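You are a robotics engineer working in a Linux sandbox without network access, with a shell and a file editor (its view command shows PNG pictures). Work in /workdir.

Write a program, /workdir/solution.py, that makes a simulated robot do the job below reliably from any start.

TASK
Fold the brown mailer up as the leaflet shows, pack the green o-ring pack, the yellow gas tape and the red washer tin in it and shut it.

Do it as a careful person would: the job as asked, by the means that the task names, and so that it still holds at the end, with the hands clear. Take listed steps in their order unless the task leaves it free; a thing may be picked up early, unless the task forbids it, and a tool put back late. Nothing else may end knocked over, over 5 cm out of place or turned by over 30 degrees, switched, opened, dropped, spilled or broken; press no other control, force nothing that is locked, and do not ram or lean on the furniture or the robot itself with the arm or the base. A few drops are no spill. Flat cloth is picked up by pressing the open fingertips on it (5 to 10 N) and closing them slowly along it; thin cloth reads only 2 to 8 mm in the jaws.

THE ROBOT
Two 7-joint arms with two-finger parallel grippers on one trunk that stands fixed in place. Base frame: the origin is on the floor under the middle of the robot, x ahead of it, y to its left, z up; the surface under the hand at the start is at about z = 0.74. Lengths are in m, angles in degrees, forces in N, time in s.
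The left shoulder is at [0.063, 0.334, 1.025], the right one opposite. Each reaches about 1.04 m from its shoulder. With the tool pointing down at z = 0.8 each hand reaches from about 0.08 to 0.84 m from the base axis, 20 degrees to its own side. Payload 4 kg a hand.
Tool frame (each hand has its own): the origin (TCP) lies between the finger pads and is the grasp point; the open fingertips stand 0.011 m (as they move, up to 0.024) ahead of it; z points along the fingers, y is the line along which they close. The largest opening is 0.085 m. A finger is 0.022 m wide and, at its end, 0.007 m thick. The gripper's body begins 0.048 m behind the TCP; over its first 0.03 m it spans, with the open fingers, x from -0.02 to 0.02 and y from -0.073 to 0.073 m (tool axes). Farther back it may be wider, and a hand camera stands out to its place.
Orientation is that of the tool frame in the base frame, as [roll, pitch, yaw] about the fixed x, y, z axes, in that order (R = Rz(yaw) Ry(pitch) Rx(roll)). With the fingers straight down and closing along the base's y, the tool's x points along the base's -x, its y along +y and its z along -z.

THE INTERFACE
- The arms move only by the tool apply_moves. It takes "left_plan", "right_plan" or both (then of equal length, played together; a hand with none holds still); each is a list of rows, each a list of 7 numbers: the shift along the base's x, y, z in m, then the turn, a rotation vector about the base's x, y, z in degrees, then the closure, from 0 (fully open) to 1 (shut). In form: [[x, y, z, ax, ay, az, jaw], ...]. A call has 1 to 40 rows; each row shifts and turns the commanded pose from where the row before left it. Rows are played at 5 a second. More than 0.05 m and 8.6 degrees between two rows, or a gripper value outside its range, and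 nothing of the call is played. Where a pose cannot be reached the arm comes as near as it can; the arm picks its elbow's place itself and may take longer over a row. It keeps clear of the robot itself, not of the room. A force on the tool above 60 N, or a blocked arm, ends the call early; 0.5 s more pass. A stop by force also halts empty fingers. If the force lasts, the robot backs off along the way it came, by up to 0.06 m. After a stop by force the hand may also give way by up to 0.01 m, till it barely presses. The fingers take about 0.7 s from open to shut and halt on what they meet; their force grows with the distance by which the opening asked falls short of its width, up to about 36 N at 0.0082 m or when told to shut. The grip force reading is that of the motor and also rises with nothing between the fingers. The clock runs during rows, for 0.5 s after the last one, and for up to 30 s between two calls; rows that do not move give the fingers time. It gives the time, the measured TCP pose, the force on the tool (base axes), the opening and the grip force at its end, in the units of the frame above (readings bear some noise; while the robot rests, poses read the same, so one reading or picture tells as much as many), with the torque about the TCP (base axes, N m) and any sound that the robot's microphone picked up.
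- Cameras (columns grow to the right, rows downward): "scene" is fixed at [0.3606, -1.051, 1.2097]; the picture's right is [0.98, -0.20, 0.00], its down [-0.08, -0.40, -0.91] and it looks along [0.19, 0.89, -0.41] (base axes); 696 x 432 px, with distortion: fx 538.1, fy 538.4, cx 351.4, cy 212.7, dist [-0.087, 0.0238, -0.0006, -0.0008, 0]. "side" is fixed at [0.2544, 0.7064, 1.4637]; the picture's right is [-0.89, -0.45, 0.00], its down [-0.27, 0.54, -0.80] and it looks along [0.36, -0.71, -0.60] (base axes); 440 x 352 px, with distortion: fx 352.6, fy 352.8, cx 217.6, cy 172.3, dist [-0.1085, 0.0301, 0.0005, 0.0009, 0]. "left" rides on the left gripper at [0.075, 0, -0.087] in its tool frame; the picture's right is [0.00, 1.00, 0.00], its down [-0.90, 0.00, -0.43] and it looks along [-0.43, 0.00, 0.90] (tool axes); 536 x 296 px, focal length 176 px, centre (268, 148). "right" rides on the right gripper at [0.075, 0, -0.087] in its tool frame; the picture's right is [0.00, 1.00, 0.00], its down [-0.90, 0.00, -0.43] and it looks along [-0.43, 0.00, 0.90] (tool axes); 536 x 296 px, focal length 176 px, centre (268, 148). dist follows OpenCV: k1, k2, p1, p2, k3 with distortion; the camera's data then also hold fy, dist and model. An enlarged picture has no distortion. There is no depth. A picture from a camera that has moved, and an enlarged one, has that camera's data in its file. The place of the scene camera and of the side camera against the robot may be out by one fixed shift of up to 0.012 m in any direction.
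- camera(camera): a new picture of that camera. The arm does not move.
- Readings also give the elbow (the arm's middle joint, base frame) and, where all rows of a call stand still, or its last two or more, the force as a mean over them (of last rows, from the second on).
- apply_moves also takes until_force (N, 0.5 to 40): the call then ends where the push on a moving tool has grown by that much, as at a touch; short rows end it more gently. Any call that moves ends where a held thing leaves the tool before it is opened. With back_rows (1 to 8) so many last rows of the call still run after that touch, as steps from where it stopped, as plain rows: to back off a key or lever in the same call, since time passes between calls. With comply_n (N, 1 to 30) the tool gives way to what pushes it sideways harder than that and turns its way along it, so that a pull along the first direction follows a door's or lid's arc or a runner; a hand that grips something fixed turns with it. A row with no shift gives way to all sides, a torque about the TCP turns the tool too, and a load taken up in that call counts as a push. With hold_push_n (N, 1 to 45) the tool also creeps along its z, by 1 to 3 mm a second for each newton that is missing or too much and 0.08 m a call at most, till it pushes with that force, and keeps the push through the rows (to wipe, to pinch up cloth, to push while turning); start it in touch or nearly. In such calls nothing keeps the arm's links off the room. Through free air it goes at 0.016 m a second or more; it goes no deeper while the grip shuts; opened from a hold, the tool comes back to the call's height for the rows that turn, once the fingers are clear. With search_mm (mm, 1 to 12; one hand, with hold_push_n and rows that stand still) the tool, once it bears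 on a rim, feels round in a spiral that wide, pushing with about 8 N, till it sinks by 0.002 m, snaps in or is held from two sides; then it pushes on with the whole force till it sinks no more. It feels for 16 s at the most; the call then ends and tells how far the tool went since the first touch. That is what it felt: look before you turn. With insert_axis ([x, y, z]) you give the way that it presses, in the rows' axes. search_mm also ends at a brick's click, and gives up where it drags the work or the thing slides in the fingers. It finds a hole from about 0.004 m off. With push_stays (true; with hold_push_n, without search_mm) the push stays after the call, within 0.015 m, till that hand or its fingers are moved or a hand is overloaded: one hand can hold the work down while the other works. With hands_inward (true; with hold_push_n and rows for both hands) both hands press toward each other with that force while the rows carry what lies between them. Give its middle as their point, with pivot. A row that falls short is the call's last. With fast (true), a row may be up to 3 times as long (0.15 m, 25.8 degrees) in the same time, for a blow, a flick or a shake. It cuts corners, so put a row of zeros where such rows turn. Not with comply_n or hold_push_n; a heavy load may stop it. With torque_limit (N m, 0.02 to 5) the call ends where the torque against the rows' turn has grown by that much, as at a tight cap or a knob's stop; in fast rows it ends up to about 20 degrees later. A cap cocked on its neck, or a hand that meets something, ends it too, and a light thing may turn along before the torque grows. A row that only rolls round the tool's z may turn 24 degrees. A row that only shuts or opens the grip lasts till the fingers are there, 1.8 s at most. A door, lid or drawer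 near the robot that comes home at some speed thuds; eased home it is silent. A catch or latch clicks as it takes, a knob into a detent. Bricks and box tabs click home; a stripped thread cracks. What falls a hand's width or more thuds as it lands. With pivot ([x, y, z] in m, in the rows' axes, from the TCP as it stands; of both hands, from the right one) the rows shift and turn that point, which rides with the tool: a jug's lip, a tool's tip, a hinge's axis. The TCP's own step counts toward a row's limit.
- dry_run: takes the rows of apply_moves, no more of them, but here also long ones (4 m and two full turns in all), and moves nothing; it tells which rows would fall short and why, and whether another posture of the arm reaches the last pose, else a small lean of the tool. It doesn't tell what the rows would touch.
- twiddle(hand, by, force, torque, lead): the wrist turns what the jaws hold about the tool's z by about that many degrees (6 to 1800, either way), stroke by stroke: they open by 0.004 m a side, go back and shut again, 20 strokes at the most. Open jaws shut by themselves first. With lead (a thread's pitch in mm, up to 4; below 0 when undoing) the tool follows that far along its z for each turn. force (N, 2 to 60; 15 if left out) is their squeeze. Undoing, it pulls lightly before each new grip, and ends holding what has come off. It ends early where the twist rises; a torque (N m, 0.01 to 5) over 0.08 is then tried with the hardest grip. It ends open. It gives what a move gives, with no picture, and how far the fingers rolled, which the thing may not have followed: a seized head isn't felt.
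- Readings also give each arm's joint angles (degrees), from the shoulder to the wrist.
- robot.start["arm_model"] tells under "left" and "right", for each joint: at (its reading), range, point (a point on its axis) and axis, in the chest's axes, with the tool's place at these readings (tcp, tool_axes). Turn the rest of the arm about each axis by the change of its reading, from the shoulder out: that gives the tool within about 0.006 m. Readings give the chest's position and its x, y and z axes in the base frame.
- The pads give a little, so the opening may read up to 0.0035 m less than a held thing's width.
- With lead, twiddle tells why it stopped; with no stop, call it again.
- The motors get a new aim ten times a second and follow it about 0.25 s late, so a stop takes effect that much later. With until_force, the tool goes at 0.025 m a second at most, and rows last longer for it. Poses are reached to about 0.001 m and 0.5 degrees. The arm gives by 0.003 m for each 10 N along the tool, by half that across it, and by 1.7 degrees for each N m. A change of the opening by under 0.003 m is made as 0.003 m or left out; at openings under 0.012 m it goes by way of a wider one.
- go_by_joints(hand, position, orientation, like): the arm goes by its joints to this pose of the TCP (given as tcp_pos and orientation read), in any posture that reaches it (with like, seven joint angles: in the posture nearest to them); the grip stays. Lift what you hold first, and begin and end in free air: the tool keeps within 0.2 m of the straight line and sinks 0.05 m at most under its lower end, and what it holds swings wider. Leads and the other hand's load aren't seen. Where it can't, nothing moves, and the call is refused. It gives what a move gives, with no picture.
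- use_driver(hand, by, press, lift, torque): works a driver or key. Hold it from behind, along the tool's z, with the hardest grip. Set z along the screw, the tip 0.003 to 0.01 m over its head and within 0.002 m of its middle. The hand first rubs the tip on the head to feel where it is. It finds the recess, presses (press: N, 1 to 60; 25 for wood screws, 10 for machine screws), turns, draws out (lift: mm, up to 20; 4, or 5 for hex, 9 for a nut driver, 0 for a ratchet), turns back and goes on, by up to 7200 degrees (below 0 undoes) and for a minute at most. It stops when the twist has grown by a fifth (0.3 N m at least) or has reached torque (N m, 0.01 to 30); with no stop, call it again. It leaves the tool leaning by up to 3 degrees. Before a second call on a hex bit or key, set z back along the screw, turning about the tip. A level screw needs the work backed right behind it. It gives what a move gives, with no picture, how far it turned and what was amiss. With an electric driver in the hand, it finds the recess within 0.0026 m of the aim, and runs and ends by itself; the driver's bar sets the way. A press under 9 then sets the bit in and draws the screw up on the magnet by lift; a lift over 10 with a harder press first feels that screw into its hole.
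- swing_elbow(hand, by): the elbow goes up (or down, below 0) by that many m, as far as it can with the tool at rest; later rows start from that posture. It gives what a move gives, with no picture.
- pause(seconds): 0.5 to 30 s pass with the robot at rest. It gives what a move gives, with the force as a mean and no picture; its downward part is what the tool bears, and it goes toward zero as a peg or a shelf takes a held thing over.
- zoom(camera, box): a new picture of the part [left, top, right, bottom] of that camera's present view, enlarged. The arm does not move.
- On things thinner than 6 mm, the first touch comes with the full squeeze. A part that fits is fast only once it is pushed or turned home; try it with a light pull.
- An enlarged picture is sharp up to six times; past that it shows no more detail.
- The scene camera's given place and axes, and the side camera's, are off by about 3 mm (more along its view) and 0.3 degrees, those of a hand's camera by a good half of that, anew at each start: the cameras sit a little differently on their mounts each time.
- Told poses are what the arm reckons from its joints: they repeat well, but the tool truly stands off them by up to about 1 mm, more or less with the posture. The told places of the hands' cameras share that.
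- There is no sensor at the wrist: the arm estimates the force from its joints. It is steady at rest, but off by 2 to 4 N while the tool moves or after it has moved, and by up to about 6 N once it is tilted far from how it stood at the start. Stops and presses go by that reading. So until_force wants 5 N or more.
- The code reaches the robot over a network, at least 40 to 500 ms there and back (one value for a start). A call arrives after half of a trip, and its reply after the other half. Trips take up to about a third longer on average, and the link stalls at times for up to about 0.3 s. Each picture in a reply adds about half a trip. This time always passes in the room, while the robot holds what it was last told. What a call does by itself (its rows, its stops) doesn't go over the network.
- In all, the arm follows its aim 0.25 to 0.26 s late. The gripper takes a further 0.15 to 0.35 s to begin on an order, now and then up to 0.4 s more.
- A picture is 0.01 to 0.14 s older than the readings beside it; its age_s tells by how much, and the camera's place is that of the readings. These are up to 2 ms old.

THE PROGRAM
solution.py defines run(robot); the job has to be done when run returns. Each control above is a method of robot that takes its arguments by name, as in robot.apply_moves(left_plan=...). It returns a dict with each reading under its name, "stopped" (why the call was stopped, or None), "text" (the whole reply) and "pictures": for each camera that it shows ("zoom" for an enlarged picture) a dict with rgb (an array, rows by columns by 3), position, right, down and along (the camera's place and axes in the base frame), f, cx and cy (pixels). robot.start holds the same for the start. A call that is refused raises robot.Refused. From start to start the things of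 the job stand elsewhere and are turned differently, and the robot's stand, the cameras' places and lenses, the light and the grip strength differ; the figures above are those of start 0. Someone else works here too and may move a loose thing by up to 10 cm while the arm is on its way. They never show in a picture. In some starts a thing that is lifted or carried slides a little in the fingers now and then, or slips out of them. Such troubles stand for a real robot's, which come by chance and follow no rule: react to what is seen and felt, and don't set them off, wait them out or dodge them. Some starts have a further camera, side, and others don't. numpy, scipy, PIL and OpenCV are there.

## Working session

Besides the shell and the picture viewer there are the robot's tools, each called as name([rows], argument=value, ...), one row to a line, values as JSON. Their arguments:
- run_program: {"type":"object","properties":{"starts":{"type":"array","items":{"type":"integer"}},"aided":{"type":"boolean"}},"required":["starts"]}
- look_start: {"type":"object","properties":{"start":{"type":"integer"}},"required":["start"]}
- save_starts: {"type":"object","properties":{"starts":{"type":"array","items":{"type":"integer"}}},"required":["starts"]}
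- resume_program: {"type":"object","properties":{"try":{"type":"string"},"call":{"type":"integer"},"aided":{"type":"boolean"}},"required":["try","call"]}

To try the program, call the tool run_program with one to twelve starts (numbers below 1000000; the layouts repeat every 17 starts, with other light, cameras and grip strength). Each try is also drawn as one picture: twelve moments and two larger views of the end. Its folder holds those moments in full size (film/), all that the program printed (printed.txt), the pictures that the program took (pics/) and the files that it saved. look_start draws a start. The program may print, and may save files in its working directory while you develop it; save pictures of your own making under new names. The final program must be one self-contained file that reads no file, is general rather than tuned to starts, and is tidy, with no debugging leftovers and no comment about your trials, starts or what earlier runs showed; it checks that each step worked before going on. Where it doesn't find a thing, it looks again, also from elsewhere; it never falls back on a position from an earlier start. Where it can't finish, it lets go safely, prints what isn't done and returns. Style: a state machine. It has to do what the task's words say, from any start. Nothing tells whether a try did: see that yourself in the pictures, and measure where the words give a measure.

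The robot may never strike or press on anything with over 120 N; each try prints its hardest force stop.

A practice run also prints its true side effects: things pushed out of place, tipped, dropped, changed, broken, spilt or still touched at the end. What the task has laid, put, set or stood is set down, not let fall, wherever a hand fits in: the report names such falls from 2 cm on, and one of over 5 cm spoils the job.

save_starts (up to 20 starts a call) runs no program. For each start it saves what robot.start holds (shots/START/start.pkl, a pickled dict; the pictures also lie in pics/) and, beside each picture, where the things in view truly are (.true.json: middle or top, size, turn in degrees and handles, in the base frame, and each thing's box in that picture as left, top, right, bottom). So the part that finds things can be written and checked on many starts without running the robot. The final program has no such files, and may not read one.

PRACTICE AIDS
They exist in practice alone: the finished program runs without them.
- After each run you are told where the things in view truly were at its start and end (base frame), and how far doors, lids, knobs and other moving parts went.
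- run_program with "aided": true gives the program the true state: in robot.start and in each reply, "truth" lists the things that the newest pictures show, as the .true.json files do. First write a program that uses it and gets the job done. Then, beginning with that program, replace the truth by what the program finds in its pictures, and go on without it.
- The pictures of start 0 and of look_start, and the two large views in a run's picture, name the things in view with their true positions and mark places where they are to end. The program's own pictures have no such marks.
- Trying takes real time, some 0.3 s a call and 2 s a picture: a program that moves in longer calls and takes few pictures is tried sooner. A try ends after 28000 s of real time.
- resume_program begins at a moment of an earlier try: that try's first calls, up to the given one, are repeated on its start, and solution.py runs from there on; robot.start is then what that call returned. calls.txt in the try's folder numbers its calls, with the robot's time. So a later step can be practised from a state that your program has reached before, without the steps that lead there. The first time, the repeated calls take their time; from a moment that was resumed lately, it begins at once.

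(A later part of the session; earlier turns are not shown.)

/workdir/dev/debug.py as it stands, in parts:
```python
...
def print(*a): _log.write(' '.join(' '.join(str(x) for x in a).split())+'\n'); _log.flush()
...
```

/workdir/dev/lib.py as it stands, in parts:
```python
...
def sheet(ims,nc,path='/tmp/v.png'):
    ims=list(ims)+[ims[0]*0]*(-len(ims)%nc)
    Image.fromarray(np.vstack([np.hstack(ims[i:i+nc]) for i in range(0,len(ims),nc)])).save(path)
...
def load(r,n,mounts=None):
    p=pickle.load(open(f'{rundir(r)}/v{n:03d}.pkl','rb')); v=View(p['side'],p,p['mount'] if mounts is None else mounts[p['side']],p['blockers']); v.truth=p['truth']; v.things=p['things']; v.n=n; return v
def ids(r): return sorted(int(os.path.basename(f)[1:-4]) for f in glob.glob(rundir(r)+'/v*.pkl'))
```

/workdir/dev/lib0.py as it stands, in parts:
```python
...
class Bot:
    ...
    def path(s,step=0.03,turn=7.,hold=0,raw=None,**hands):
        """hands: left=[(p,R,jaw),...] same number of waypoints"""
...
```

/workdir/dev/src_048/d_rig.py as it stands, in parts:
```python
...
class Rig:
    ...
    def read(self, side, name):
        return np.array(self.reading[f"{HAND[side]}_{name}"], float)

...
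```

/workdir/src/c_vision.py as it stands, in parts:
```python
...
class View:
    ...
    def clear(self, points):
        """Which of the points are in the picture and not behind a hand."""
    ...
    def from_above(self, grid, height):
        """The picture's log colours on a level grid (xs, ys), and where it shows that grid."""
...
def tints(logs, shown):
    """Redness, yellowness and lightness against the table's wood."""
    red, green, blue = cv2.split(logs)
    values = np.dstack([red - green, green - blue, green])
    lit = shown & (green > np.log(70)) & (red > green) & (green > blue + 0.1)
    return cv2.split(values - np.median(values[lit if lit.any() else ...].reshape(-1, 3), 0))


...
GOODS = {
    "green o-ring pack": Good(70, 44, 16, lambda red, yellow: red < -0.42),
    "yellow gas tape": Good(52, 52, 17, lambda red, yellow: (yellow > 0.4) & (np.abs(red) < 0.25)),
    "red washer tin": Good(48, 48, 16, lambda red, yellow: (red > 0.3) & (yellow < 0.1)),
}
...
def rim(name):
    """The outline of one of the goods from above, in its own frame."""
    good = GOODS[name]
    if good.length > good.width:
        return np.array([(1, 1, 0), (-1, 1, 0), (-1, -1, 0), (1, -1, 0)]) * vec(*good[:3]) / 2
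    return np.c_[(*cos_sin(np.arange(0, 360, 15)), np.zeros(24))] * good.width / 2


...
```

run_program(starts=[0,2,3,5,6,7], aided=true)

```text
start 0: the program ran to its end; ended at 1350 s after 447 calls; force stops 0; side effects: none; picture: runs/050_start0/film.png
truly, at the start (base frame, m): brown mailer middle [0.611, -0.229, 0.741], turned -64.0 degrees; green o-ring pack middle [0.522, -0.52, 0.748], turned 10.0 degrees; brown mailer inside top [0.615, -0.227, 0.743], turned -64.0 degrees; yellow gas tape middle [0.477, -0.429, 0.748], turned -72.0 degrees; red washer tin middle [0.615, 0.069, 0.748], turned -59.0 degrees; brown mailer left inner wall middle [0.52, -0.042, 0.741], turned to 0.0 degrees (shut 90.0, open 0.0); brown mailer left wall top middle [0.537, -0.075, 0.741], turned to 0.0 degrees (shut 90.0, open 0.0); brown mailer left front ear middle [0.475, -0.16, 0.741], turned to -0.0 degrees (shut 90.0, open 0.0); brown mailer left outer wall middle [0.553, -0.11, 0.741], turned to -0.0 degrees (shut 90.0, open 0.0); brown mailer right front ear middle [0.582, -0.379, 0.741], turned to -0.0 degrees (shut 90.0, open 0.0); brown mailer left back ear middle [0.641, -0.08, 0.741], turned to 0.0 degrees (shut 90.0, open 0.0); brown mailer front wall middle [0.528, -0.27, 0.741], turned to 0.0 degrees (shut 90.0, open 0.0); brown mailer right outer wall middle [0.67, -0.349, 0.741], turned to -0.0 degrees (shut 90.0, open 0.0); brown mailer right wall top middle [0.686, -0.383, 0.741], turned to 0.0 degrees (shut 90.0, open 0.0); brown mailer right inner wall middle [0.702, -0.416, 0.741], turned to 0.0 degrees (shut 90.0, open 0.0)
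truly, at the end (base frame, m): brown mailer middle [0.536, 0.004, 0.741], turned -102.0 degrees; green o-ring pack middle [0.522, -0.52, 0.748], turned 10.0 degrees; brown mailer inside top [0.54, 0.003, 0.743], turned -102.0 degrees; yellow gas tape middle [0.477, -0.429, 0.748], turned -72.0 degrees; red washer tin middle [0.711, 0.324, 0.748], turned -58.0 degrees; brown mailer right lid wing middle [0.569, -0.118, 0.868], turned to 0.4 degrees (shut 90.0, open 0.0); brown mailer left lid wing middle [0.616, 0.102, 0.868], turned to -0.0 degrees (shut 90.0, open 0.0); brown mailer right wall top middle [0.516, -0.089, 0.811], turned to 84.9 degrees (shut 90.0, open 0.0); brown mailer left wall top middle [0.556, 0.097, 0.811], turned to 87.2 degrees (shut 90.0, open 0.0); brown mailer left front ear middle [0.524, 0.104, 0.775], turned to 89.5 degrees (shut 90.0, open 0.0); brown mailer right outer wall middle [0.516, -0.092, 0.776], turned to 89.6 degrees (shut 90.0, open 0.0); brown mailer right front ear middle [0.484, -0.082, 0.775], turned to 89.5 degrees (shut 90.0, open 0.0); brown mailer right inner wall middle [0.517, -0.085, 0.777], turned to 94.5 degrees (shut 90.0, open 0.0); brown mailer tuck flap middle [0.592, -0.008, 0.956], turned to -0.0 degrees (shut 90.0, open 0.0); brown mailer left outer wall middle [0.557, 0.1, 0.776], turned to 89.6 degrees (shut 90.0, open 0.0); brown mailer right back ear middle [0.548, -0.096, 0.774], turned to 89.5 degrees (shut 90.0, open 0.0)
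truly, parts that move: brown mailer left inner wall turns from 90 (shut) to 0 (open) degrees: 0 at the start, -1.2 to 109.4 on the way, 92.2 at the end; brown mailer left wall top turns from 90 (shut) to 0 (open) degrees: 0 at the start, -0.1 to 97.9 on the way, 87.2 at the end; brown mailer left front ear turns from 90 (shut) to 0 (open) degrees: -0 at the start, -59.6 to 163.9 on the way, 89.5 at the end; brown mailer left outer wall turns from 90 (shut) to 0 (open) degrees: -0 at the start, -0 to 90.4 on the way, 89.6 at the end; brown mailer right front ear turns from 90 (shut) to 0 (open) degrees: -0 at the start, -63 to 145.8 on the way, 89.5 at the end; brown mailer left back ear turns from 90 (shut) to 0 (open) degrees: 0 at the start, -59.6 to 172 on the way, 89.5 at the end; brown mailer front wall turns from 90 (shut) to 0 (open) degrees: 0 at the start, 0 to 157.3 on the way, 89.2 at the end; brown mailer right outer wall turns from 90 (shut) to 0 (open) degrees: -0 at the start, -0 to 90.4 on the way, 89.6 at the end

start 2: the program ran to its end; ended at 473 s after 235 calls; force stops 0; side effects: none; picture: runs/050_start2/film.png
truly, at the start (base frame, m): brown mailer middle [0.605, -0.011, 0.741], turned -111.0 degrees; green o-ring pack middle [0.77, -0.272, 0.748], turned 40.0 degrees; brown mailer inside top [0.609, -0.012, 0.743], turned -111.0 degrees; yellow gas tape middle [0.552, -0.306, 0.748], turned 136.0 degrees; red washer tin middle [0.735, 0.322, 0.748], turned -119.0 degrees; brown mailer left front ear middle [0.563, 0.135, 0.741], turned to -0.0 degrees (shut 90.0, open 0.0); brown mailer front wall middle [0.518, 0.023, 0.741], turned to 0.0 degrees (shut 90.0, open 0.0); brown mailer right inner wall middle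 [0.53, -0.205, 0.741], turned to 0.0 degrees (shut 90.0, open 0.0); brown mailer right wall top middle [0.544, -0.17, 0.741], turned to 0.0 degrees (shut 90.0, open 0.0); brown mailer left outer wall middle [0.653, 0.113, 0.741], turned to -0.0 degrees (shut 90.0, open 0.0); brown mailer left wall top middle [0.667, 0.148, 0.741], turned to 0.0 degrees (shut 90.0, open 0.0); brown mailer right outer wall middle [0.557, -0.135, 0.741], turned to -0.0 degrees (shut 90.0, open 0.0); brown mailer left inner wall middle [0.68, 0.183, 0.741], turned to 0.0 degrees (shut 90.0, open 0.0); brown mailer right front ear middle [0.475, -0.091, 0.741], turned to -0.0 degrees (shut 90.0, open 0.0); brown mailer right back ear middle [0.647, -0.157, 0.741], turned to 0.0 degrees (shut 90.0, open 0.0); brown mailer left back ear middle [0.735, 0.069, 0.741], turned to 0.0 degrees (shut 90.0, open 0.0)
truly, at the end (base frame, m): brown mailer middle [0.546, 0.004, 0.742], turned -96.0 degrees; green o-ring pack middle [0.77, -0.272, 0.748], turned 40.0 degrees; brown mailer inside top [0.55, 0.004, 0.743], turned -96.0 degrees; yellow gas tape middle [0.656, -0.341, 0.748], turned 135.0 degrees; red washer tin middle [0.651, 0.425, 0.748], turned -120.0 degrees; brown mailer right inner wall middle [0.525, -0.203, 0.742], turned to 0.0 degrees (shut 90.0, open 0.0); brown mailer left inner wall middle [0.566, 0.211, 0.742], turned to 0.0 degrees (shut 90.0, open 0.0); brown mailer right wall top middle [0.529, -0.166, 0.742], turned to 0.0 degrees (shut 90.0, open 0.0); brown mailer left wall top middle [0.563, 0.174, 0.742], turned to 0.0 degrees (shut 90.0, open 0.0); brown mailer left front ear middle [0.466, 0.134, 0.742], turned to 0.0 degrees (shut 90.0, open 0.0); brown mailer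 right outer wall middle [0.532, -0.128, 0.742], turned to -0.0 degrees (shut 90.0, open 0.0); brown mailer left outer wall middle [0.559, 0.136, 0.742], turned to -0.0 degrees (shut 90.0, open 0.0); brown mailer right front ear middle [0.442, -0.107, 0.742], turned to 0.0 degrees (shut 90.0, open 0.0); brown mailer right back ear middle [0.625, -0.126, 0.742], turned to 0.0 degrees (shut 90.0, open 0.0)
truly, parts that move: brown mailer left front ear turns from 90 (shut) to 0 (open) degrees: -0 at the start, -0 to -0 on the way, 0 at the end; brown mailer front wall turns from 90 (shut) to 0 (open) degrees: 0 at the start, 0 to 0 on the way, 0 at the end; brown mailer right inner wall turns from 90 (shut) to 0 (open) degrees: 0 at the start, 0 to 0 on the way, 0 at the end; brown mailer right wall top turns from 90 (shut) to 0 (open) degrees: 0 at the start, 0 to 0 on the way, 0 at the end; brown mailer left outer wall turns from 90 (shut) to 0 (open) degrees: -0 at the start, -0 to -0 on the way, -0 at the end; brown mailer left wall top turns from 90 (shut) to 0 (open) degrees: 0 at the start, 0 to 0 on the way, 0 at the end; brown mailer right outer wall turns from 90 (shut) to 0 (open) degrees: -0 at the start, -0 to -0 on the way, -0 at the end; brown mailer left inner wall turns from 90 (shut) to 0 (open) degrees: 0 at the start, 0 to 0 on the way, 0 at the end

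start 3: the program ran to its end; ended at 1400 s after 522 calls; force stops 0; side effects: none; picture: runs/050_start3/film.png
truly, at the start (base frame, m): brown mailer middle [0.595, 0.028, 0.741], turned -122.0 degrees; green o-ring pack middle [0.65, -0.289, 0.748], turned 113.0 degrees; brown mailer inside top [0.598, 0.026, 0.743], turned -122.0 degrees; yellow gas tape middle [0.555, -0.258, 0.748], turned -120.0 degrees; red washer tin middle [0.517, 0.404, 0.748], turned -42.0 degrees; brown mailer right inner wall middle [0.484, -0.148, 0.741], turned to 0.0 degrees (shut 90.0, open 0.0); brown mailer right wall top middle [0.504, -0.117, 0.741], turned to 0.0 degrees (shut 90.0, open 0.0); brown mailer left front ear middle [0.581, 0.18, 0.741], turned to -0.0 degrees (shut 90.0, open 0.0); brown mailer right outer wall middle [0.524, -0.085, 0.741], turned to -0.0 degrees (shut 90.0, open 0.0); brown mailer right back ear middle [0.608, -0.124, 0.741], turned to 0.0 degrees (shut 90.0, open 0.0); brown mailer front wall middle [0.516, 0.078, 0.741], turned to 0.0 degrees (shut 90.0, open 0.0); brown mailer right front ear middle [0.452, -0.026, 0.741], turned to -0.0 degrees (shut 90.0, open 0.0); brown mailer right lid wing middle [0.692, -0.166, 0.741], turned to 0.0 degrees (shut 90.0, open 0.0); brown mailer left outer wall middle [0.665, 0.141, 0.741], turned to -0.0 degrees (shut 90.0, open 0.0); brown mailer left wall top middle [0.685, 0.173, 0.741], turned to 0.0 degrees (shut 90.0, open 0.0); brown mailer left inner wall middle [0.705, 0.204, 0.741], turned to 0.0 degrees (shut 90.0, open 0.0)
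truly, at the end (base frame, m): brown mailer middle [0.55, 0.001, 0.741], turned -90.0 degrees; green o-ring pack middle [0.522, 0.003, 0.751], turned -89.0 degrees; brown mailer inside top [0.554, 0.001, 0.743], turned -90.0 degrees; yellow gas tape middle [0.574, -0.045, 0.751], turned -105.0 degrees; red washer tin middle [0.574, 0.025, 0.751], turned -41.0 degrees; brown mailer left wall top middle [0.55, 0.096, 0.811], turned to 88.4 degrees (shut 90.0, open 0.0); brown mailer right wall top middle [0.55, -0.094, 0.811], turned to 82.1 degrees (shut 90.0, open 0.0); brown mailer left front ear middle [0.517, 0.096, 0.775], turned to 89.5 degrees (shut 90.0, open 0.0); brown mailer right front ear middle [0.517, -0.094, 0.775], turned to 89.5 degrees (shut 90.0, open 0.0); brown mailer left outer wall middle [0.55, 0.1, 0.776], turned to 89.6 degrees (shut 90.0, open 0.0); brown mailer right outer wall middle [0.55, -0.097, 0.776], turned to 89.7 degrees (shut 90.0, open 0.0); brown mailer left inner wall middle [0.55, 0.093, 0.777], turned to 91.1 degrees (shut 90.0, open 0.0); brown mailer right inner wall middle [0.55, -0.09, 0.777], turned to 97.2 degrees (shut 90.0, open 0.0); brown mailer left lid wing middle [0.551, 0.082, 0.783], turned to 103.2 degrees (shut 90.0, open 0.0); brown mailer right lid wing middle [0.551, -0.081, 0.783], turned to 101.2 degrees (shut 90.0, open 0.0); brown mailer left back ear middle [0.582, 0.096, 0.774], turned to 89.5 degrees (shut 90.0, open 0.0)
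truly, parts that move: brown mailer right inner wall turns from 90 (shut) to 0 (open) degrees: 0 at the start, -0.4 to 109.7 on the way, 97.2 at the end; brown mailer right wall top turns from 90 (shut) to 0 (open) degrees: 0 at the start, 0 to 83.2 on the way, 82.1 at the end; brown mailer left front ear turns from 90 (shut) to 0 (open) degrees: -0 at the start, -60.6 to 165.3 on the way, 89.5 at the end; brown mailer right outer wall turns from 90 (shut) to 0 (open) degrees: -0 at the start, -0 to 90.4 on the way, 89.7 at the end; brown mailer right back ear turns from 90 (shut) to 0 (open) degrees: 0 at the start, -64.6 to 172 on the way, 89.5 at the end; brown mailer front wall turns from 90 (shut) to 0 (open) degrees: 0 at the start, 0 to 157.8 on the way, 89.3 at the end; brown mailer right front ear turns from 90 (shut) to 0 (open) degrees: -0 at the start, -63.8 to 153.7 on the way, 89.5 at the end; brown mailer right lid wing turns from 90 (shut) to 0 (open) degrees: 0 at the start, 0 to 172 on the way, 101.2 at the end

start 5: the program ran to its end; ended at 1309 s after 501 calls; force stops 0; side effects: none; picture: runs/050_start5/film.png
truly, at the start (base frame, m): brown mailer middle [0.553, -0.094, 0.741], turned -57.0 degrees; green o-ring pack middle [0.472, -0.456, 0.748], turned 171.0 degrees; brown mailer inside top [0.556, -0.092, 0.743], turned -57.0 degrees; yellow gas tape middle [0.377, -0.252, 0.748], turned -60.0 degrees; red washer tin middle [0.418, 0.199, 0.748], turned 6.0 degrees; brown mailer left back ear middle [0.564, 0.058, 0.741], turned to 0.0 degrees (shut 90.0, open 0.0); brown mailer left wall top middle [0.46, 0.049, 0.741], turned to 0.0 degrees (shut 90.0, open 0.0); brown mailer left outer wall middle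 [0.48, 0.017, 0.741], turned to -0.0 degrees (shut 90.0, open 0.0); brown mailer left inner wall middle [0.439, 0.08, 0.741], turned to 0.0 degrees (shut 90.0, open 0.0); brown mailer left lid wing middle [0.647, 0.101, 0.741], turned to 0.0 degrees (shut 90.0, open 0.0); brown mailer back wall middle [0.631, -0.043, 0.741], turned to -0.0 degrees (shut 90.0, open 0.0); brown mailer left front ear middle [0.409, -0.043, 0.741], turned to -0.0 degrees (shut 90.0, open 0.0); brown mailer lid middle [0.708, 0.007, 0.741], turned to -0.0 degrees (shut 90.0, open 0.0); brown mailer right inner wall middle [0.666, -0.269, 0.741], turned to 0.0 degrees (shut 90.0, open 0.0); brown mailer front wall middle [0.475, -0.145, 0.741], turned to 0.0 degrees (shut 90.0, open 0.0); brown mailer right front ear middle [0.542, -0.246, 0.741], turned to -0.0 degrees (shut 90.0, open 0.0)
truly, at the end (base frame, m): brown mailer middle [0.556, -0.02, 0.741], turned -84.0 degrees; green o-ring pack middle [0.526, -0.021, 0.751], turned -84.0 degrees; brown mailer inside top [0.56, -0.02, 0.743], turned -84.0 degrees; red washer tin middle [0.582, 0.008, 0.751], turned -29.0 degrees; brown mailer right wall top middle [0.565, -0.115, 0.811], turned to 89.6 degrees (shut 90.0, open 0.0); brown mailer right front ear middle [0.533, -0.118, 0.775], turned to 89.5 degrees (shut 90.0, open 0.0); brown mailer left wall top middle [0.547, 0.075, 0.811], turned to 87.3 degrees (shut 90.0, open 0.0); brown mailer right outer wall middle [0.566, -0.118, 0.776], turned to 89.6 degrees (shut 90.0, open 0.0); brown mailer right inner wall middle [0.565, -0.111, 0.777], turned to 89.8 degrees (shut 90.0, open 0.0); brown mailer right lid wing middle [0.565, -0.102, 0.783], turned to 100.8 degrees (shut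 90.0, open 0.0); brown mailer left front ear middle [0.514, 0.071, 0.775], turned to 89.5 degrees (shut 90.0, open 0.0); brown mailer right back ear middle [0.597, -0.112, 0.774], turned to 89.5 degrees (shut 90.0, open 0.0); brown mailer left outer wall middle [0.546, 0.078, 0.776], turned to 89.6 degrees (shut 90.0, open 0.0); brown mailer left inner wall middle [0.547, 0.071, 0.777], turned to 92.1 degrees (shut 90.0, open 0.0); brown mailer left lid wing middle [0.549, 0.061, 0.783], turned to 103.2 degrees (shut 90.0, open 0.0); brown mailer left back ear middle [0.578, 0.078, 0.774], turned to 89.5 degrees (shut 90.0, open 0.0)
truly, parts that move: brown mailer left back ear turns from 90 (shut) to 0 (open) degrees: 0 at the start, -28.5 to 164.3 on the way, 89.5 at the end; brown mailer left wall top turns from 90 (shut) to 0 (open) degrees: 0 at the start, 0 to 98.2 on the way, 87.3 at the end; brown mailer left outer wall turns from 90 (shut) to 0 (open) degrees: -0 at the start, -0 to 90.3 on the way, 89.6 at the end; brown mailer left inner wall turns from 90 (shut) to 0 (open) degrees: 0 at the start, -0.8 to 109.3 on the way, 92.1 at the end; brown mailer left lid wing turns from 90 (shut) to 0 (open) degrees: 0 at the start, 0 to 172 on the way, 103.2 at the end; brown mailer back wall turns from 90 (shut) to 0 (open) degrees: -0 at the start, -0 to 148.5 on the way, 91.1 at the end; brown mailer left front ear turns from 90 (shut) to 0 (open) degrees: -0 at the start, -27.8 to 166.3 on the way, 89.5 at the end; brown mailer lid turns from 90 (shut) to 0 (open) degrees: -0 at the start, -0.9 to 91.2 on the way, 91.2 at the end

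start 6: the program ran to its end; ended at 1319 s after 529 calls; force stops 0; side effects: none; picture: runs/050_start6/film.png
truly, at the start (base frame, m): brown mailer middle [0.557, -0.071, 0.741], turned 118.0 degrees; green o-ring pack middle [0.395, -0.395, 0.748], turned -8.0 degrees; brown mailer inside top [0.554, -0.073, 0.743], turned 118.0 degrees; yellow gas tape middle [0.502, -0.344, 0.748], turned 155.0 degrees; red washer tin middle [0.451, 0.218, 0.748], turned -101.0 degrees; brown mailer right back ear middle [0.418, -0.008, 0.741], turned to 0.0 degrees (shut 90.0, open 0.0); brown mailer right wall top middle [0.476, 0.079, 0.741], turned to 0.0 degrees (shut 90.0, open 0.0); brown mailer right inner wall middle [0.459, 0.112, 0.741], turned to 0.0 degrees (shut 90.0, open 0.0); brown mailer right lid wing middle [0.34, -0.06, 0.741], turned to 0.0 degrees (shut 90.0, open 0.0); brown mailer right outer wall middle [0.494, 0.046, 0.741], turned to -0.0 degrees (shut 90.0, open 0.0); brown mailer left lid wing middle [0.447, -0.258, 0.741], turned to 0.0 degrees (shut 90.0, open 0.0); brown mailer back wall middle [0.475, -0.115, 0.741], turned to -0.0 degrees (shut 90.0, open 0.0); brown mailer lid middle [0.394, -0.159, 0.741], turned to -0.0 degrees (shut 90.0, open 0.0); brown mailer right front ear middle [0.581, 0.079, 0.741], turned to -0.0 degrees (shut 90.0, open 0.0); brown mailer left back ear middle [0.533, -0.222, 0.741], turned to 0.0 degrees (shut 90.0, open 0.0); brown mailer tuck flap middle [0.316, -0.201, 0.741], turned to -0.0 degrees (shut 90.0, open 0.0)
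truly, at the end (base frame, m): brown mailer middle [0.54, 0.001, 0.741], turned -94.0 degrees; green o-ring pack middle [0.395, -0.395, 0.748], turned -8.0 degrees; brown mailer inside top [0.544, 0.001, 0.743], turned -94.0 degrees; yellow gas tape middle [0.501, -0.429, 0.748], turned 155.0 degrees; red washer tin middle [0.449, 0.425, 0.748], turned -102.0 degrees; brown mailer right lid wing middle [0.592, -0.116, 0.868], turned to 0.4 degrees (shut 90.0, open 0.0); brown mailer left lid wing middle [0.609, 0.109, 0.868], turned to 0.0 degrees (shut 90.0, open 0.0); brown mailer right wall top middle [0.533, -0.094, 0.811], turned to 89.0 degrees (shut 90.0, open 0.0); brown mailer left wall top middle [0.547, 0.096, 0.811], turned to 80.3 degrees (shut 90.0, open 0.0); brown mailer left front ear middle [0.514, 0.099, 0.775], turned to 89.5 degrees (shut 90.0, open 0.0); brown mailer right front ear middle [0.5, -0.091, 0.775], turned to 89.5 degrees (shut 90.0, open 0.0); brown mailer right outer wall middle [0.532, -0.097, 0.776], turned to 89.6 degrees (shut 90.0, open 0.0); brown mailer left outer wall middle [0.547, 0.1, 0.776], turned to 89.7 degrees (shut 90.0, open 0.0); brown mailer right inner wall middle [0.533, -0.09, 0.777], turned to 90.4 degrees (shut 90.0, open 0.0); brown mailer left inner wall middle [0.546, 0.093, 0.778], turned to 99.0 degrees (shut 90.0, open 0.0); brown mailer right back ear middle [0.566, -0.096, 0.775], turned to 89.5 degrees (shut 90.0, open 0.0)
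truly, parts that move: brown mailer right back ear turns from 90 (shut) to 0 (open) degrees: 0 at the start, -60.1 to 164.8 on the way, 89.5 at the end; brown mailer right wall top turns from 90 (shut) to 0 (open) degrees: 0 at the start, 0 to 98.7 on the way, 89 at the end; brown mailer right inner wall turns from 90 (shut) to 0 (open) degrees: 0 at the start, 0 to 108.3 on the way, 90.4 at the end; brown mailer right lid wing turns from 90 (shut) to 0 (open) degrees: 0 at the start, 0 to 0.4 on the way, 0.4 at the end; brown mailer right outer wall turns from 90 (shut) to 0 (open) degrees: -0 at the start, -0 to 90.4 on the way, 89.6 at the end; brown mailer left lid wing turns from 90 (shut) to 0 (open) degrees: 0 at the start, 0 to 0.1 on the way, 0 at the end; brown mailer back wall turns from 90 (shut) to 0 (open) degrees: -0 at the start, -0 to 151.7 on the way, 89 at the end; brown mailer lid turns from 90 (shut) to 0 (open) degrees: -0 at the start, -0.1 to 0.1 on the way, -0.1 at the end

start 7: the program ran to its end; ended at 1186 s after 434 calls; force stops 0; side effects: none; picture: runs/050_start7/film.png
truly, at the start (base frame, m): brown mailer middle [0.454, -0.003, 0.741], turned -77.0 degrees; green o-ring pack middle [0.718, -0.259, 0.748], turned 176.0 degrees; brown mailer inside top [0.458, -0.002, 0.743], turned -77.0 degrees; yellow gas tape middle [0.434, -0.293, 0.748], turned 130.0 degrees; red washer tin middle [0.719, 0.205, 0.748], turned -99.0 degrees; brown mailer left back ear middle [0.516, 0.136, 0.741], turned to 0.0 degrees (shut 90.0, open 0.0); brown mailer left lid wing middle [0.608, 0.15, 0.741], turned to 0.0 degrees (shut 90.0, open 0.0); brown mailer left outer wall middle [0.423, 0.126, 0.741], turned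 to -0.0 degrees (shut 90.0, open 0.0); brown mailer left wall top middle [0.414, 0.163, 0.741], turned to 0.0 degrees (shut 90.0, open 0.0); brown mailer back wall middle [0.545, 0.019, 0.741], turned to -0.0 degrees (shut 90.0, open 0.0); brown mailer left inner wall middle [0.406, 0.199, 0.741], turned to 0.0 degrees (shut 90.0, open 0.0); brown mailer lid middle [0.635, 0.04, 0.741], turned to -0.0 degrees (shut 90.0, open 0.0); brown mailer left front ear middle [0.336, 0.093, 0.741], turned to -0.0 degrees (shut 90.0, open 0.0); brown mailer tuck flap middle [0.72, 0.061, 0.741], turned to -0.0 degrees (shut 90.0, open 0.0); brown mailer right inner wall middle [0.503, -0.206, 0.741], turned to 0.0 degrees (shut 90.0, open 0.0); brown mailer right wall top middle [0.494, -0.169, 0.741], turned to 0.0 degrees (shut 90.0, open 0.0)
truly, at the end (base frame, m): brown mailer middle [0.541, 0.0, 0.741], turned -82.0 degrees; green o-ring pack middle [0.702, -0.351, 0.748], turned 175.0 degrees; brown mailer inside top [0.545, 0.0, 0.743], turned -82.0 degrees; yellow gas tape middle [0.436, -0.424, 0.748], turned 131.0 degrees; red washer tin middle [0.719, 0.205, 0.748], turned -99.0 degrees; brown mailer left lid wing middle [0.583, 0.119, 0.868], turned to 0.0 degrees (shut 90.0, open 0.0); brown mailer right lid wing middle [0.619, -0.103, 0.868], turned to -10.4 degrees (shut 90.0, open 0.0); brown mailer left wall top middle [0.527, 0.094, 0.811], turned to 89.5 degrees (shut 90.0, open 0.0); brown mailer right wall top middle [0.554, -0.095, 0.811], turned to 88.4 degrees (shut 90.0, open 0.0); brown mailer right front ear middle [0.521, -0.099, 0.775], turned to 89.5 degrees (shut 90.0, open 0.0); brown mailer left front ear middle [0.495, 0.089, 0.775], turned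 to 89.5 degrees (shut 90.0, open 0.0); brown mailer left outer wall middle [0.527, 0.097, 0.776], turned to 89.6 degrees (shut 90.0, open 0.0); brown mailer left inner wall middle [0.528, 0.09, 0.777], turned to 90.0 degrees (shut 90.0, open 0.0); brown mailer right outer wall middle [0.555, -0.098, 0.776], turned to 89.6 degrees (shut 90.0, open 0.0); brown mailer tuck flap middle [0.597, 0.008, 0.956], turned to -0.0 degrees (shut 90.0, open 0.0); brown mailer left back ear middle [0.56, 0.098, 0.775], turned to 89.5 degrees (shut 90.0, open 0.0)
truly, parts that move: brown mailer left back ear turns from 90 (shut) to 0 (open) degrees: 0 at the start, -62.8 to 172 on the way, 89.5 at the end; brown mailer left lid wing turns from 90 (shut) to 0 (open) degrees: 0 at the start, 0 to 0 on the way, 0 at the end; brown mailer left outer wall turns from 90 (shut) to 0 (open) degrees: -0 at the start, -0 to 90.4 on the way, 89.6 at the end; brown mailer left wall top turns from 90 (shut) to 0 (open) degrees: 0 at the start, 0 to 98.6 on the way, 89.5 at the end; brown mailer back wall turns from 90 (shut) to 0 (open) degrees: -0 at the start, -0 to 158.2 on the way, 89.8 at the end; brown mailer left inner wall turns from 90 (shut) to 0 (open) degrees: 0 at the start, -1 to 108.9 on the way, 90 at the end; brown mailer lid turns from 90 (shut) to 0 (open) degrees: -0 at the start, -0.1 to 2.8 on the way, 1 at the end; brown mailer left front ear turns from 90 (shut) to 0 (open) degrees: -0 at the start, -62.6 to 162.2 on the way, 89.5 at the end
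```

```bash
cd /workdir; cat > dev/s.py <<'E'
"""s.py RUN: one line per start: states with repeats, setbacks, end"""
import sys,glob,re,itertools
for d in sorted(glob.glob('/workdir/runs/'+sys.argv[1]+'_*'),key=lambda d:int(d.split('start')[1])):
    try: L=open(d+'/log.txt').read().split('\n')
    except OSError: L=open(d+'/printed.txt').read().split('\n')
    st=[m.group(1) for l in L if (m:=re.match(r'#\d+ (\w+) ->',l))]
    print(d.split('_')[-1],' '.join(k[:5]+(str(n) if (n:=len(list(g)))>1 else '') for k,g in itertools.groupby(s for s in st if s!='survey')))
    last=''; seen=[]
    for l in L:
        if l.startswith('#'): last=l.split()[0]
        if l.startswith(('Setback','Stopped','The ')):
            seen.append(l)
            if seen.count(l)<3: print('   ',last,l[:150])
        if l.startswith('Traceback'): print('   ',last,l[-130:])
        if 'END' in l: print('   ',l[:170])
E
python3 dev/s.py 050
```

```text
start0 make_4 calib lift_2 raise3 fold_4 strai recov strai recov strai2 roll_3 pack recov pack recov pack recov pack recov pack recov
    #207 Setback in straighten_walls: a pose was out of reach
    #224 Setback in straighten_walls: a pose was out of reach
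    #371 Setback in pack: the green o-ring pack is not where it was
    #388 Setback in pack: the green o-ring pack is not where it was
    #447 File "solution.py", line 855, in attempt raise GiveUp(f"could not {what}") <run_path>.GiveUp: could not pack the green o-ring pack
start2 make_4 recov make_ recov make_ recov make_ recov make_ recov make_ recov make_ recov make_ recov make_ recov make_ recov make_ recov make_ recov make_ recov make_ recov make_ recov
    #71 Setback in make_room: a pose was out of reach
    #82 Setback in make_room: a pose was out of reach
    #235 e "solution.py", line 855, in attempt raise GiveUp(f"could not {what}") <run_path>.GiveUp: could not square the blank to the robot
start3 make_7 calib lift_2 raise3 fold_3 strai2 roll_3 pack stow pack stow2 pack stow pack shut_
    #522 shut_lid -> END t=1400 at=[23. 2. -0.] err=[ 2.5 0.8 -0.2] true:gre[ -2. -28. 11.] yel[46. 24. 11.] red[-24. 24. 11.]
start5 make_5 calib lift_2 raise3 fold_3 strai2 roll_3 pack recov pack stow pack stow2 pack stow pack shut_
    #335 Setback in pack: the green o-ring pack is not where it was
    #501 shut_lid -> END t=1308 at=[ 26. -16. 6.] err=[ 0.1 3.9 -0.3] true:gre[ -2. -30. 11.] yel[42. 26. 11.] red[-25. 29. 11.]
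start6 make_9 calib lift_2 raise3 fold_3 strai2 roll_3 pack recov pack recov pack recov pack recov pack recov
    #424 Setback in pack: the green o-ring pack is not where it was
    #448 Setback in pack: the green o-ring pack is not where it was
    #529 File "solution.py", line 855, in attempt raise GiveUp(f"could not {what}") <run_path>.GiveUp: could not pack the green o-ring pack
start7 make_5 calib lift_2 raise3 fold_4 strai2 roll_3 pack recov pack recov pack recov pack recov pack recov
    #358 Setback in pack: the green o-ring pack is not where it was
    #375 Setback in pack: the green o-ring pack is not where it was
    #434 File "solution.py", line 855, in attempt raise GiveUp(f"could not {what}") <run_path>.GiveUp: could not pack the green o-ring pack
```

```bash
cd /workdir; cat dev/lib.py; grep -A8 "roll_sides -> pack" runs/050_start{0,5,6,7}/log.txt | cut -d/ -f2- | cut -c1-150 | grep -v look | grep -v recov| head -40; sed -n '/#6[0-9] /,/#82/p' runs/050_start2/log.txt | cut -c1-250 | head -12;  grep "out of reach" runs/050_start0/log.txt | cut -c1-250|head -3; grep -B6 -m1 "out of reach" runs/050_start0/log.txt | cut -c1-200
```

```text
import sys,glob,json,pickle,time,os
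from PIL import Image
exec(''.join(open(f).read() for f in sorted(glob.glob('/workdir/src/[a-e]_*.py'))))
np.set_printoptions(precision=2,suppress=True,linewidth=200)
NOB=np.array([[0,0,-1e4,1.]])
def overlay(m,v,k=2):
    im=np.clip(np.exp(v.logs)-12,0,255); im=(255*(im/255)**0.8).astype('u1'); im=cv2.resize(im,None,fx=k,fy=k,interpolation=cv2.INTER_CUBIC)
    _,_,px,d=visible_marks(m,v)
    if len(px):
      vt=v.edge_votes(px,d)[0]
      for p,e,t in zip(px,d,vt):
        a=((p-e*1.2+.5)*k-.5)*16; b=((p+e*1.2+.5)*k-.5)*16
        cv2.line(im,tuple(map(int,a)),tuple(map(int,b)),(0,255,255) if t>0.5 else (255,0,255),1,cv2.LINE_AA,4)
    return im
def sheet(ims,nc,path='/tmp/v.png'):
    ims=list(ims)+[ims[0]*0]*(-len(ims)%nc)
    Image.fromarray(np.vstack([np.hstack(ims[i:i+nc]) for i in range(0,len(ims),nc)])).save(path)
_d=open('/workdir/dev/debug.py').read()
class D: fresh={}
exec(_d[_d.index('TN={'):_d.index('_call=Rig')]+_d[_d.index('def true_place'):_d.index('def report')])
def rundir(r): return sorted(glob.glob('/workdir/runs/'+r+'*'))[0]
def load(r,n,mounts=None):
    p=pickle.load(open(f'{rundir(r)}/v{n:03d}.pkl','rb')); v=View(p['side'],p,p['mount'] if mounts is None else mounts[p['side']],p['blockers']); v.truth=p['truth']; v.things=p['things']; v.n=n; return v
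def ids(r): return sorted(int(os.path.basename(f)[1:-4]) for f in glob.glob(rundir(r)+'/v*.pkl'))
050_start0/log.txt:#362 roll_sides -> pack t=1173 at=[ 7. 1. -12.] err=[ 0.2 -3. -0.3]
050_start0/log.txt-#371 green o-ring pack 0.00 err=[ 0.2 -3. -0.3]
050_start0/log.txt-Setback in pack: the green o-ring pack is not where it was
050_start0/log.txt-#388 green o-ring pack 0.00 err=[ 0.5 -2.7 -0.2]
050_start0/log.txt-Setback in pack: the green o-ring pack is not where it was
--
050_start5/log.txt:#324 roll_sides -> pack t=924 at=[10. -9. -0.] err=[ 0.8 0.6 -0.3]
050_start5/log.txt-#333 green o-ring pack 0.87
050_start5/log.txt-#335 green o-ring pack 0.48
050_start5/log.txt-Setback in pack: the green o-ring pack is not where it was
050_start5/log.txt-#352 green o-ring pack 0.84
050_start5/log.txt-#358 green o-ring pack 0.83
--
050_start6/log.txt:#409 roll_sides -> pack t=1116 at=[ 9. 2. -4.] err=[-0.8 1.5 0.1]
050_start6/log.txt-#424 green o-ring pack 0.41 fw=89
050_start6/log.txt-Setback in pack: the green o-ring pack is not where it was
050_start6/log.txt-#448 green o-ring pack 0.41
050_start6/log.txt-Setback in pack: the green o-ring pack is not where it was
--
050_start7/log.txt:#349 roll_sides -> pack t=1021 at=[13. -2. 8.] err=[ 2. -1.4 -0. ]
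050_start7/log.txt-#358 green o-ring pack 0.00 err=[ 2.1 -1.3 -0. ]
050_start7/log.txt-Setback in pack: the green o-ring pack is not where it was
050_start7/log.txt-#375 green o-ring pack 0.00 err=[ 2.4 -1. -0.1]
050_start7/log.txt-Setback in pack: the green o-ring pack is not where it was
#64 make_room -> survey t=111 at=[458. 343. -4.] err=[442.6 338.6 1.6]
#70 survey -> make_room t=118 at=[459. 342. -4.] err=[443.6 338.1 2. ]
yel@656,-343 e=[-0.2 -1.8] red@650,423 e=[-1.2 -2. ] gre@769,-273 e=[-0.6 -0.7]
#71 apply_moves ['right hand out of reach, approached as far as the arm can: row 10 (row 10: joint 4 at its end (1 is at the shoulder); short by 0.025 m and 1.0 degrees)']
Setback in make_room: a pose was out of reach
#71 make_room -> recover t=125 at=[459. 342. -4.] err=[443.6 338.2 2. ]
#75 recover -> survey t=134 at=[459. 342. -4.] err=[443.6 338.1 2. ]
#81 survey -> make_room t=141 at=[459. 340. -0.] err=[442.9 336.1 5.5]
yel@655,-342 e=[-0.8 -1.4] red@650,423 e=[-1.2 -1.9] gre@769,-272 e=[-1.5 -0.5]
#82 apply_moves ['right hand out of reach, approached as far as the arm can: row 10 (row 10: joint 4 at its end (1 is at the shoulder); short by 0.03 m and 1.0 degrees)']
#207 apply_moves ['right hand out of reach, approached as far as the arm can: row 5 (row 5: joint 4 at its end (1 is at the shoulder); short by 0.034 m and 0.0 degrees)']
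Setback in straighten_walls: a pose was out of reach
#224 apply_moves ['right hand out of reach, approached as far as the arm can: row 5 (row 5: joint 4 at its end (1 is at the shoulder); short by 0.023 m and 0.0 degrees)']
#188 swept L lag=[-0.6 1. -1.2] F=[0 0 2] g=0.0 bw=76 lbe=172
#199 look 0.84 at=[ 7. 3. -10.] err=[ 0.2 -4.6 -0.1] fw=83/? bw=76/? lfe=87/88 lbe=92/?
#199 fold_ears -> fold_ears t=636 at=[ 7. 3. -10.] err=[ 0.2 -4.6 -0.1]
#199 fold_ears -> straighten_walls t=636 at=[ 7. 3. -10.] err=[ 0.2 -4.6 -0.1]
#202 look 0.88 at=[ 6. 3. -11.] err=[-0.7 -4.4 -0.4]
#204 hold L lag=[0. 0. 0.] F=[-6 -5 21] g=85.4 err=[-0.9 -4.2 -0.3]
#207 apply_moves ['right hand out of reach, approached as far as the arm can: row 5 (row 5: joint 4 at its end (1 is at the shoulder); short by 0.034 m and 0.0 degrees)']
```

```bash
cd /workdir; cat > /tmp/a.py <<'E'
exec(open('/workdir/dev/lib.py').read())
ims=[]
for r,n in (('050_start0',371),('050_start5',335),('050_start6',424),('050_start7',358)):
    v=load(r,n); ims.append(np.clip(np.exp(v.logs)-12,0,255).astype('u1'))
for i in [i for i in ids('050_start2') if 64<i<=70]:
    v=load('050_start2',i); ims.append(np.clip(np.exp(v.logs)-12,0,255).astype('u1'))
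sheet(ims,2)
E
python3 /tmp/a.py; head -22 runs/050_start2/log.txt | cut -c1-140 | grep -v carried; sed -n '22,34p' runs/050_start2/log.txt | cut -c1-140
```

```text
#8 survey -> make_room t=8 at=[ 72. -14. -21.] err=[-2.7 -2.9 0.2]
yel@551,-308 e=[-1.1 -2.2] gre@768,-273 e=[-1.5 -0.5] red@733,320 e=[-2.2 -2.4]
#13 yellow gas tape 0.89 err=[-2.6 -2.9 0.1]
#15 yellow gas tape 0.87 err=[-2.6 -2.9 0.1]
#18 gripped R lag=[-0.2 0.5 0.5] F=[1 1 3] g=50.5 err=[-2.6 -2.9 0.1]
#23 set down R lag=[0. 0. 0.] F=[ 1 -1 1] g=59.7 err=[-2.6 -2.9 0.1] true:gre[184. 248. 8.] yel[289. 166. 8.] red[-358. 1. 8.]
#28 make_room -> survey t=44 at=[ 72. -14. -21.] err=[-2.6 -2.9 0.2]
#34 survey -> make_room t=51 at=[ 72. -15. -21.] err=[-3.4 -4.2 0.3]
yel@655,-343 e=[-0.8 -1.5] red@731,320 e=[-3.9 -2.2] gre@769,-272 e=[-1. -0.2]
#38 drag err=[-15.6 -4. 5.8]
#38 make_room -> survey t=65 at=[0. 0. 0.] err=[-15.6 -4. 5.8]
#44 survey -> make_room t=73 at=[458. 343. -4.] err=[442.6 338.6 1.6]
yel@656,-343 e=[-0.3 -1.9] red@732,320 e=[-2.7 -2.4] gre@769,-273 e=[-0.9 -0.7]
#49 red washer tin 0.92 err=[442.7 338.5 1.6]
#51 red washer tin 0.90 err=[442.7 338.5 1.6]
#54 gripped L lag=[-0.8 -3.2 -3. ] F=[1 0 3] g=47.3 err=[442.7 338.5 1.6]
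#56 carried L lag=[-0.6 -4.3 -5.3] F=[ 0 -1 -1] g=47.3 err=[442.6 338.6 1.6]
#57 carried L lag=[-1.2 -4.3 -5. ] F=[ 0 -1 0] g=47.3 err=[442.6 338.6 1.6]
#58 carried L lag=[0. 0. 0.] F=[-2 0 2] g=47.3 err=[442.6 338.6 1.6]
#59 set down L lag=[0. 0. 0.] F=[-1 1 1] g=55.1 err=[442.6 338.6 1.6] true:gre[252. 251. 8.] yel[332. 144. 8.] red[-429. 63. 8.]
#64 make_room -> survey t=111 at=[458. 343. -4.] err=[442.6 338.6 1.6]
#70 survey -> make_room t=118 at=[459. 342. -4.] err=[443.6 338.1 2. ]
yel@656,-343 e=[-0.2 -1.8] red@650,423 e=[-1.2 -2. ] gre@769,-273 e=[-0.6 -0.7]
#71 apply_moves ['right hand out of reach, approached as far as the arm can: row 10 (row 10: joint 4 at its end (1 is at the shoulder); shor
Setback in make_room: a pose was out of reach
#71 make_room -> recover t=125 at=[459. 342. -4.] err=[443.6 338.2 2. ]
#75 recover -> survey t=134 at=[459. 342. -4.] err=[443.6 338.1 2. ]
#81 survey -> make_room t=141 at=[459. 340. -0.] err=[442.9 336.1 5.5]
yel@655,-342 e=[-0.8 -1.4] red@650,423 e=[-1.2 -1.9] gre@769,-272 e=[-1.5 -0.5]
```

View /tmp/v.png

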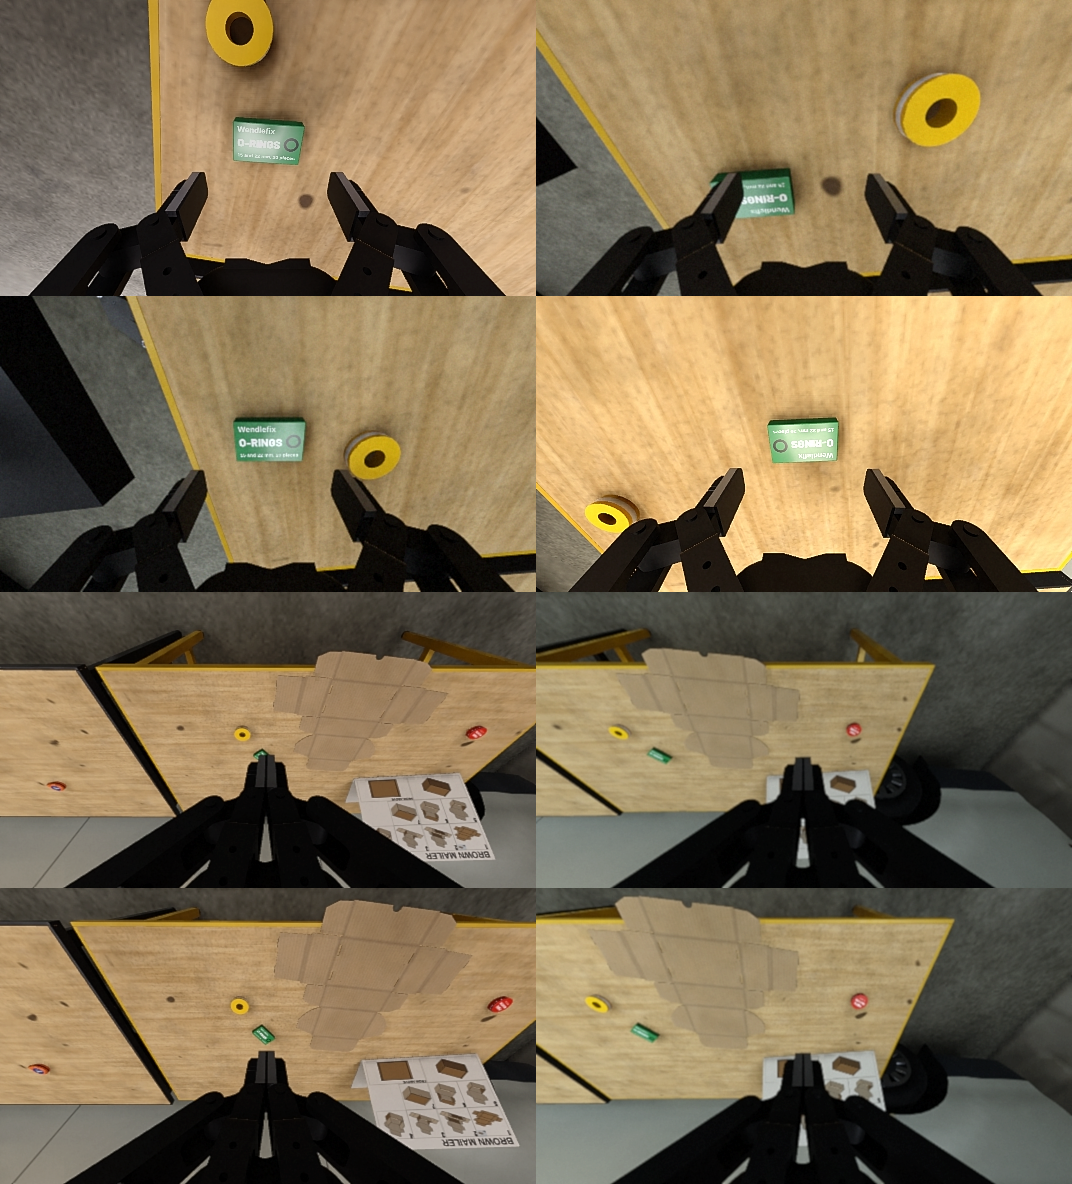

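```bash
cd /workdir; cat > dev/t6.py <<'E'
exec(open('/workdir/dev/lib.py').read())
rows={n:[] for n in GOODS}; bg=[]
for d in sorted(glob.glob('/workdir/runs/050*')+glob.glob('/workdir/runs/04[48]*')):
  r=os.path.basename(d)
  for i in ids(r):
    v=load(r,i)
    if v.focal>180: continue
    grid = np.arange(200, 1000, 2.0), np.arange(-720, 720, 2.0)
    logs,shown=v.from_above(grid,16); R,Yl,L=tints(logs,shown)
    gx,gy=np.meshgrid(*grid,indexing='ij')
    for n in GOODS:
        if n not in v.truth: continue
        c=np.array(v.truth[n]['centre'])*1000
        if c[2]>750 or not v.clear(c[None]+rim(n)).all(): continue
        dd=np.hypot(gx-c[0],gy-c[1]); m=(dd<20)&(dd>12)
        rows[n].append((np.median(R[m]),np.median(Yl[m]),np.median(L[m]),np.linalg.norm(c-v.eye)))
    if i%7==0:
        k=shown&(L>-1.5); bg.append(np.c_[R[k],Yl[k]][::200])
im=np.full((700,700,3),255,'u1')
def px(r,y): return int(350+r*220),int(400-y*220)
for r,y in np.vstack(bg): cv2.circle(im,px(r,y),0,(120,120,120),-1)
for n,col in zip(GOODS,((0,160,0),(200,170,0),(220,0,0))):
    for r,y,l,d in rows[n]: cv2.circle(im,px(r,y),3 if d<260 else 1,col,1)
for t in np.arange(-1.5,1.6,0.5):
    cv2.line(im,px(t,-2),px(t,2),(200,200,255)); cv2.line(im,px(-2,t),px(2,t),(200,200,255)); cv2.putText(im,str(t),px(t,-1.3),0,0.4,(0,0,0)); cv2.putText(im,str(t),px(-1.55,t),0,0.4,(0,0,0))
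Image.fromarray(im).save('/tmp/v.png')
E
python3 dev/t6.py; ls shots | tr '\n' ' '; cat dev/t2.py | head -30
```

```text
0 1 10 11 12 13 14 15 16 2 3 4 5 6 7 8 9 exec(open('/workdir/dev/lib.py').read())
for r in('043_start11','043_start14'):
    mounts={s:np.zeros(6) for s in SIDES}; I=ids(r)[-10:]; V=[load(r,n,mounts) for n in I]
    tp=true_place({k:v for w in V for k,v in w.truth.items()}); m0=Mailer(tp)
    for v in V: v.find_edges(tp.origin)
    print(r,[(v.n,v.side,round(v.scale,2)) for v in V])
    for v in V: print('  single',v.n,tp.offset_to(refine(m0,[v]).place),'%.2f'%support(refine(m0,[v]),[v]).mean(),end=';')
    print()
    for sub in([2,3],[2,3,4,5],[0,1,2,3,4,5],[2,3,6,7],[2,3,8,9],[2,3,4,5,6,7],range(10)):
        for s in SIDES: mounts[s][:]=0
        m=refine(refine(m0.changed((1,-1,.2)),[V[i] for i in sub]),[V[i] for i in sub],mounts=list(mounts.values()))
        print(list(sub),tp.offset_to(m.place),mounts[1],mounts[-1])
    sheet([overlay(m,V[i],1.5) for i in(2,3,4,7)],2)
```

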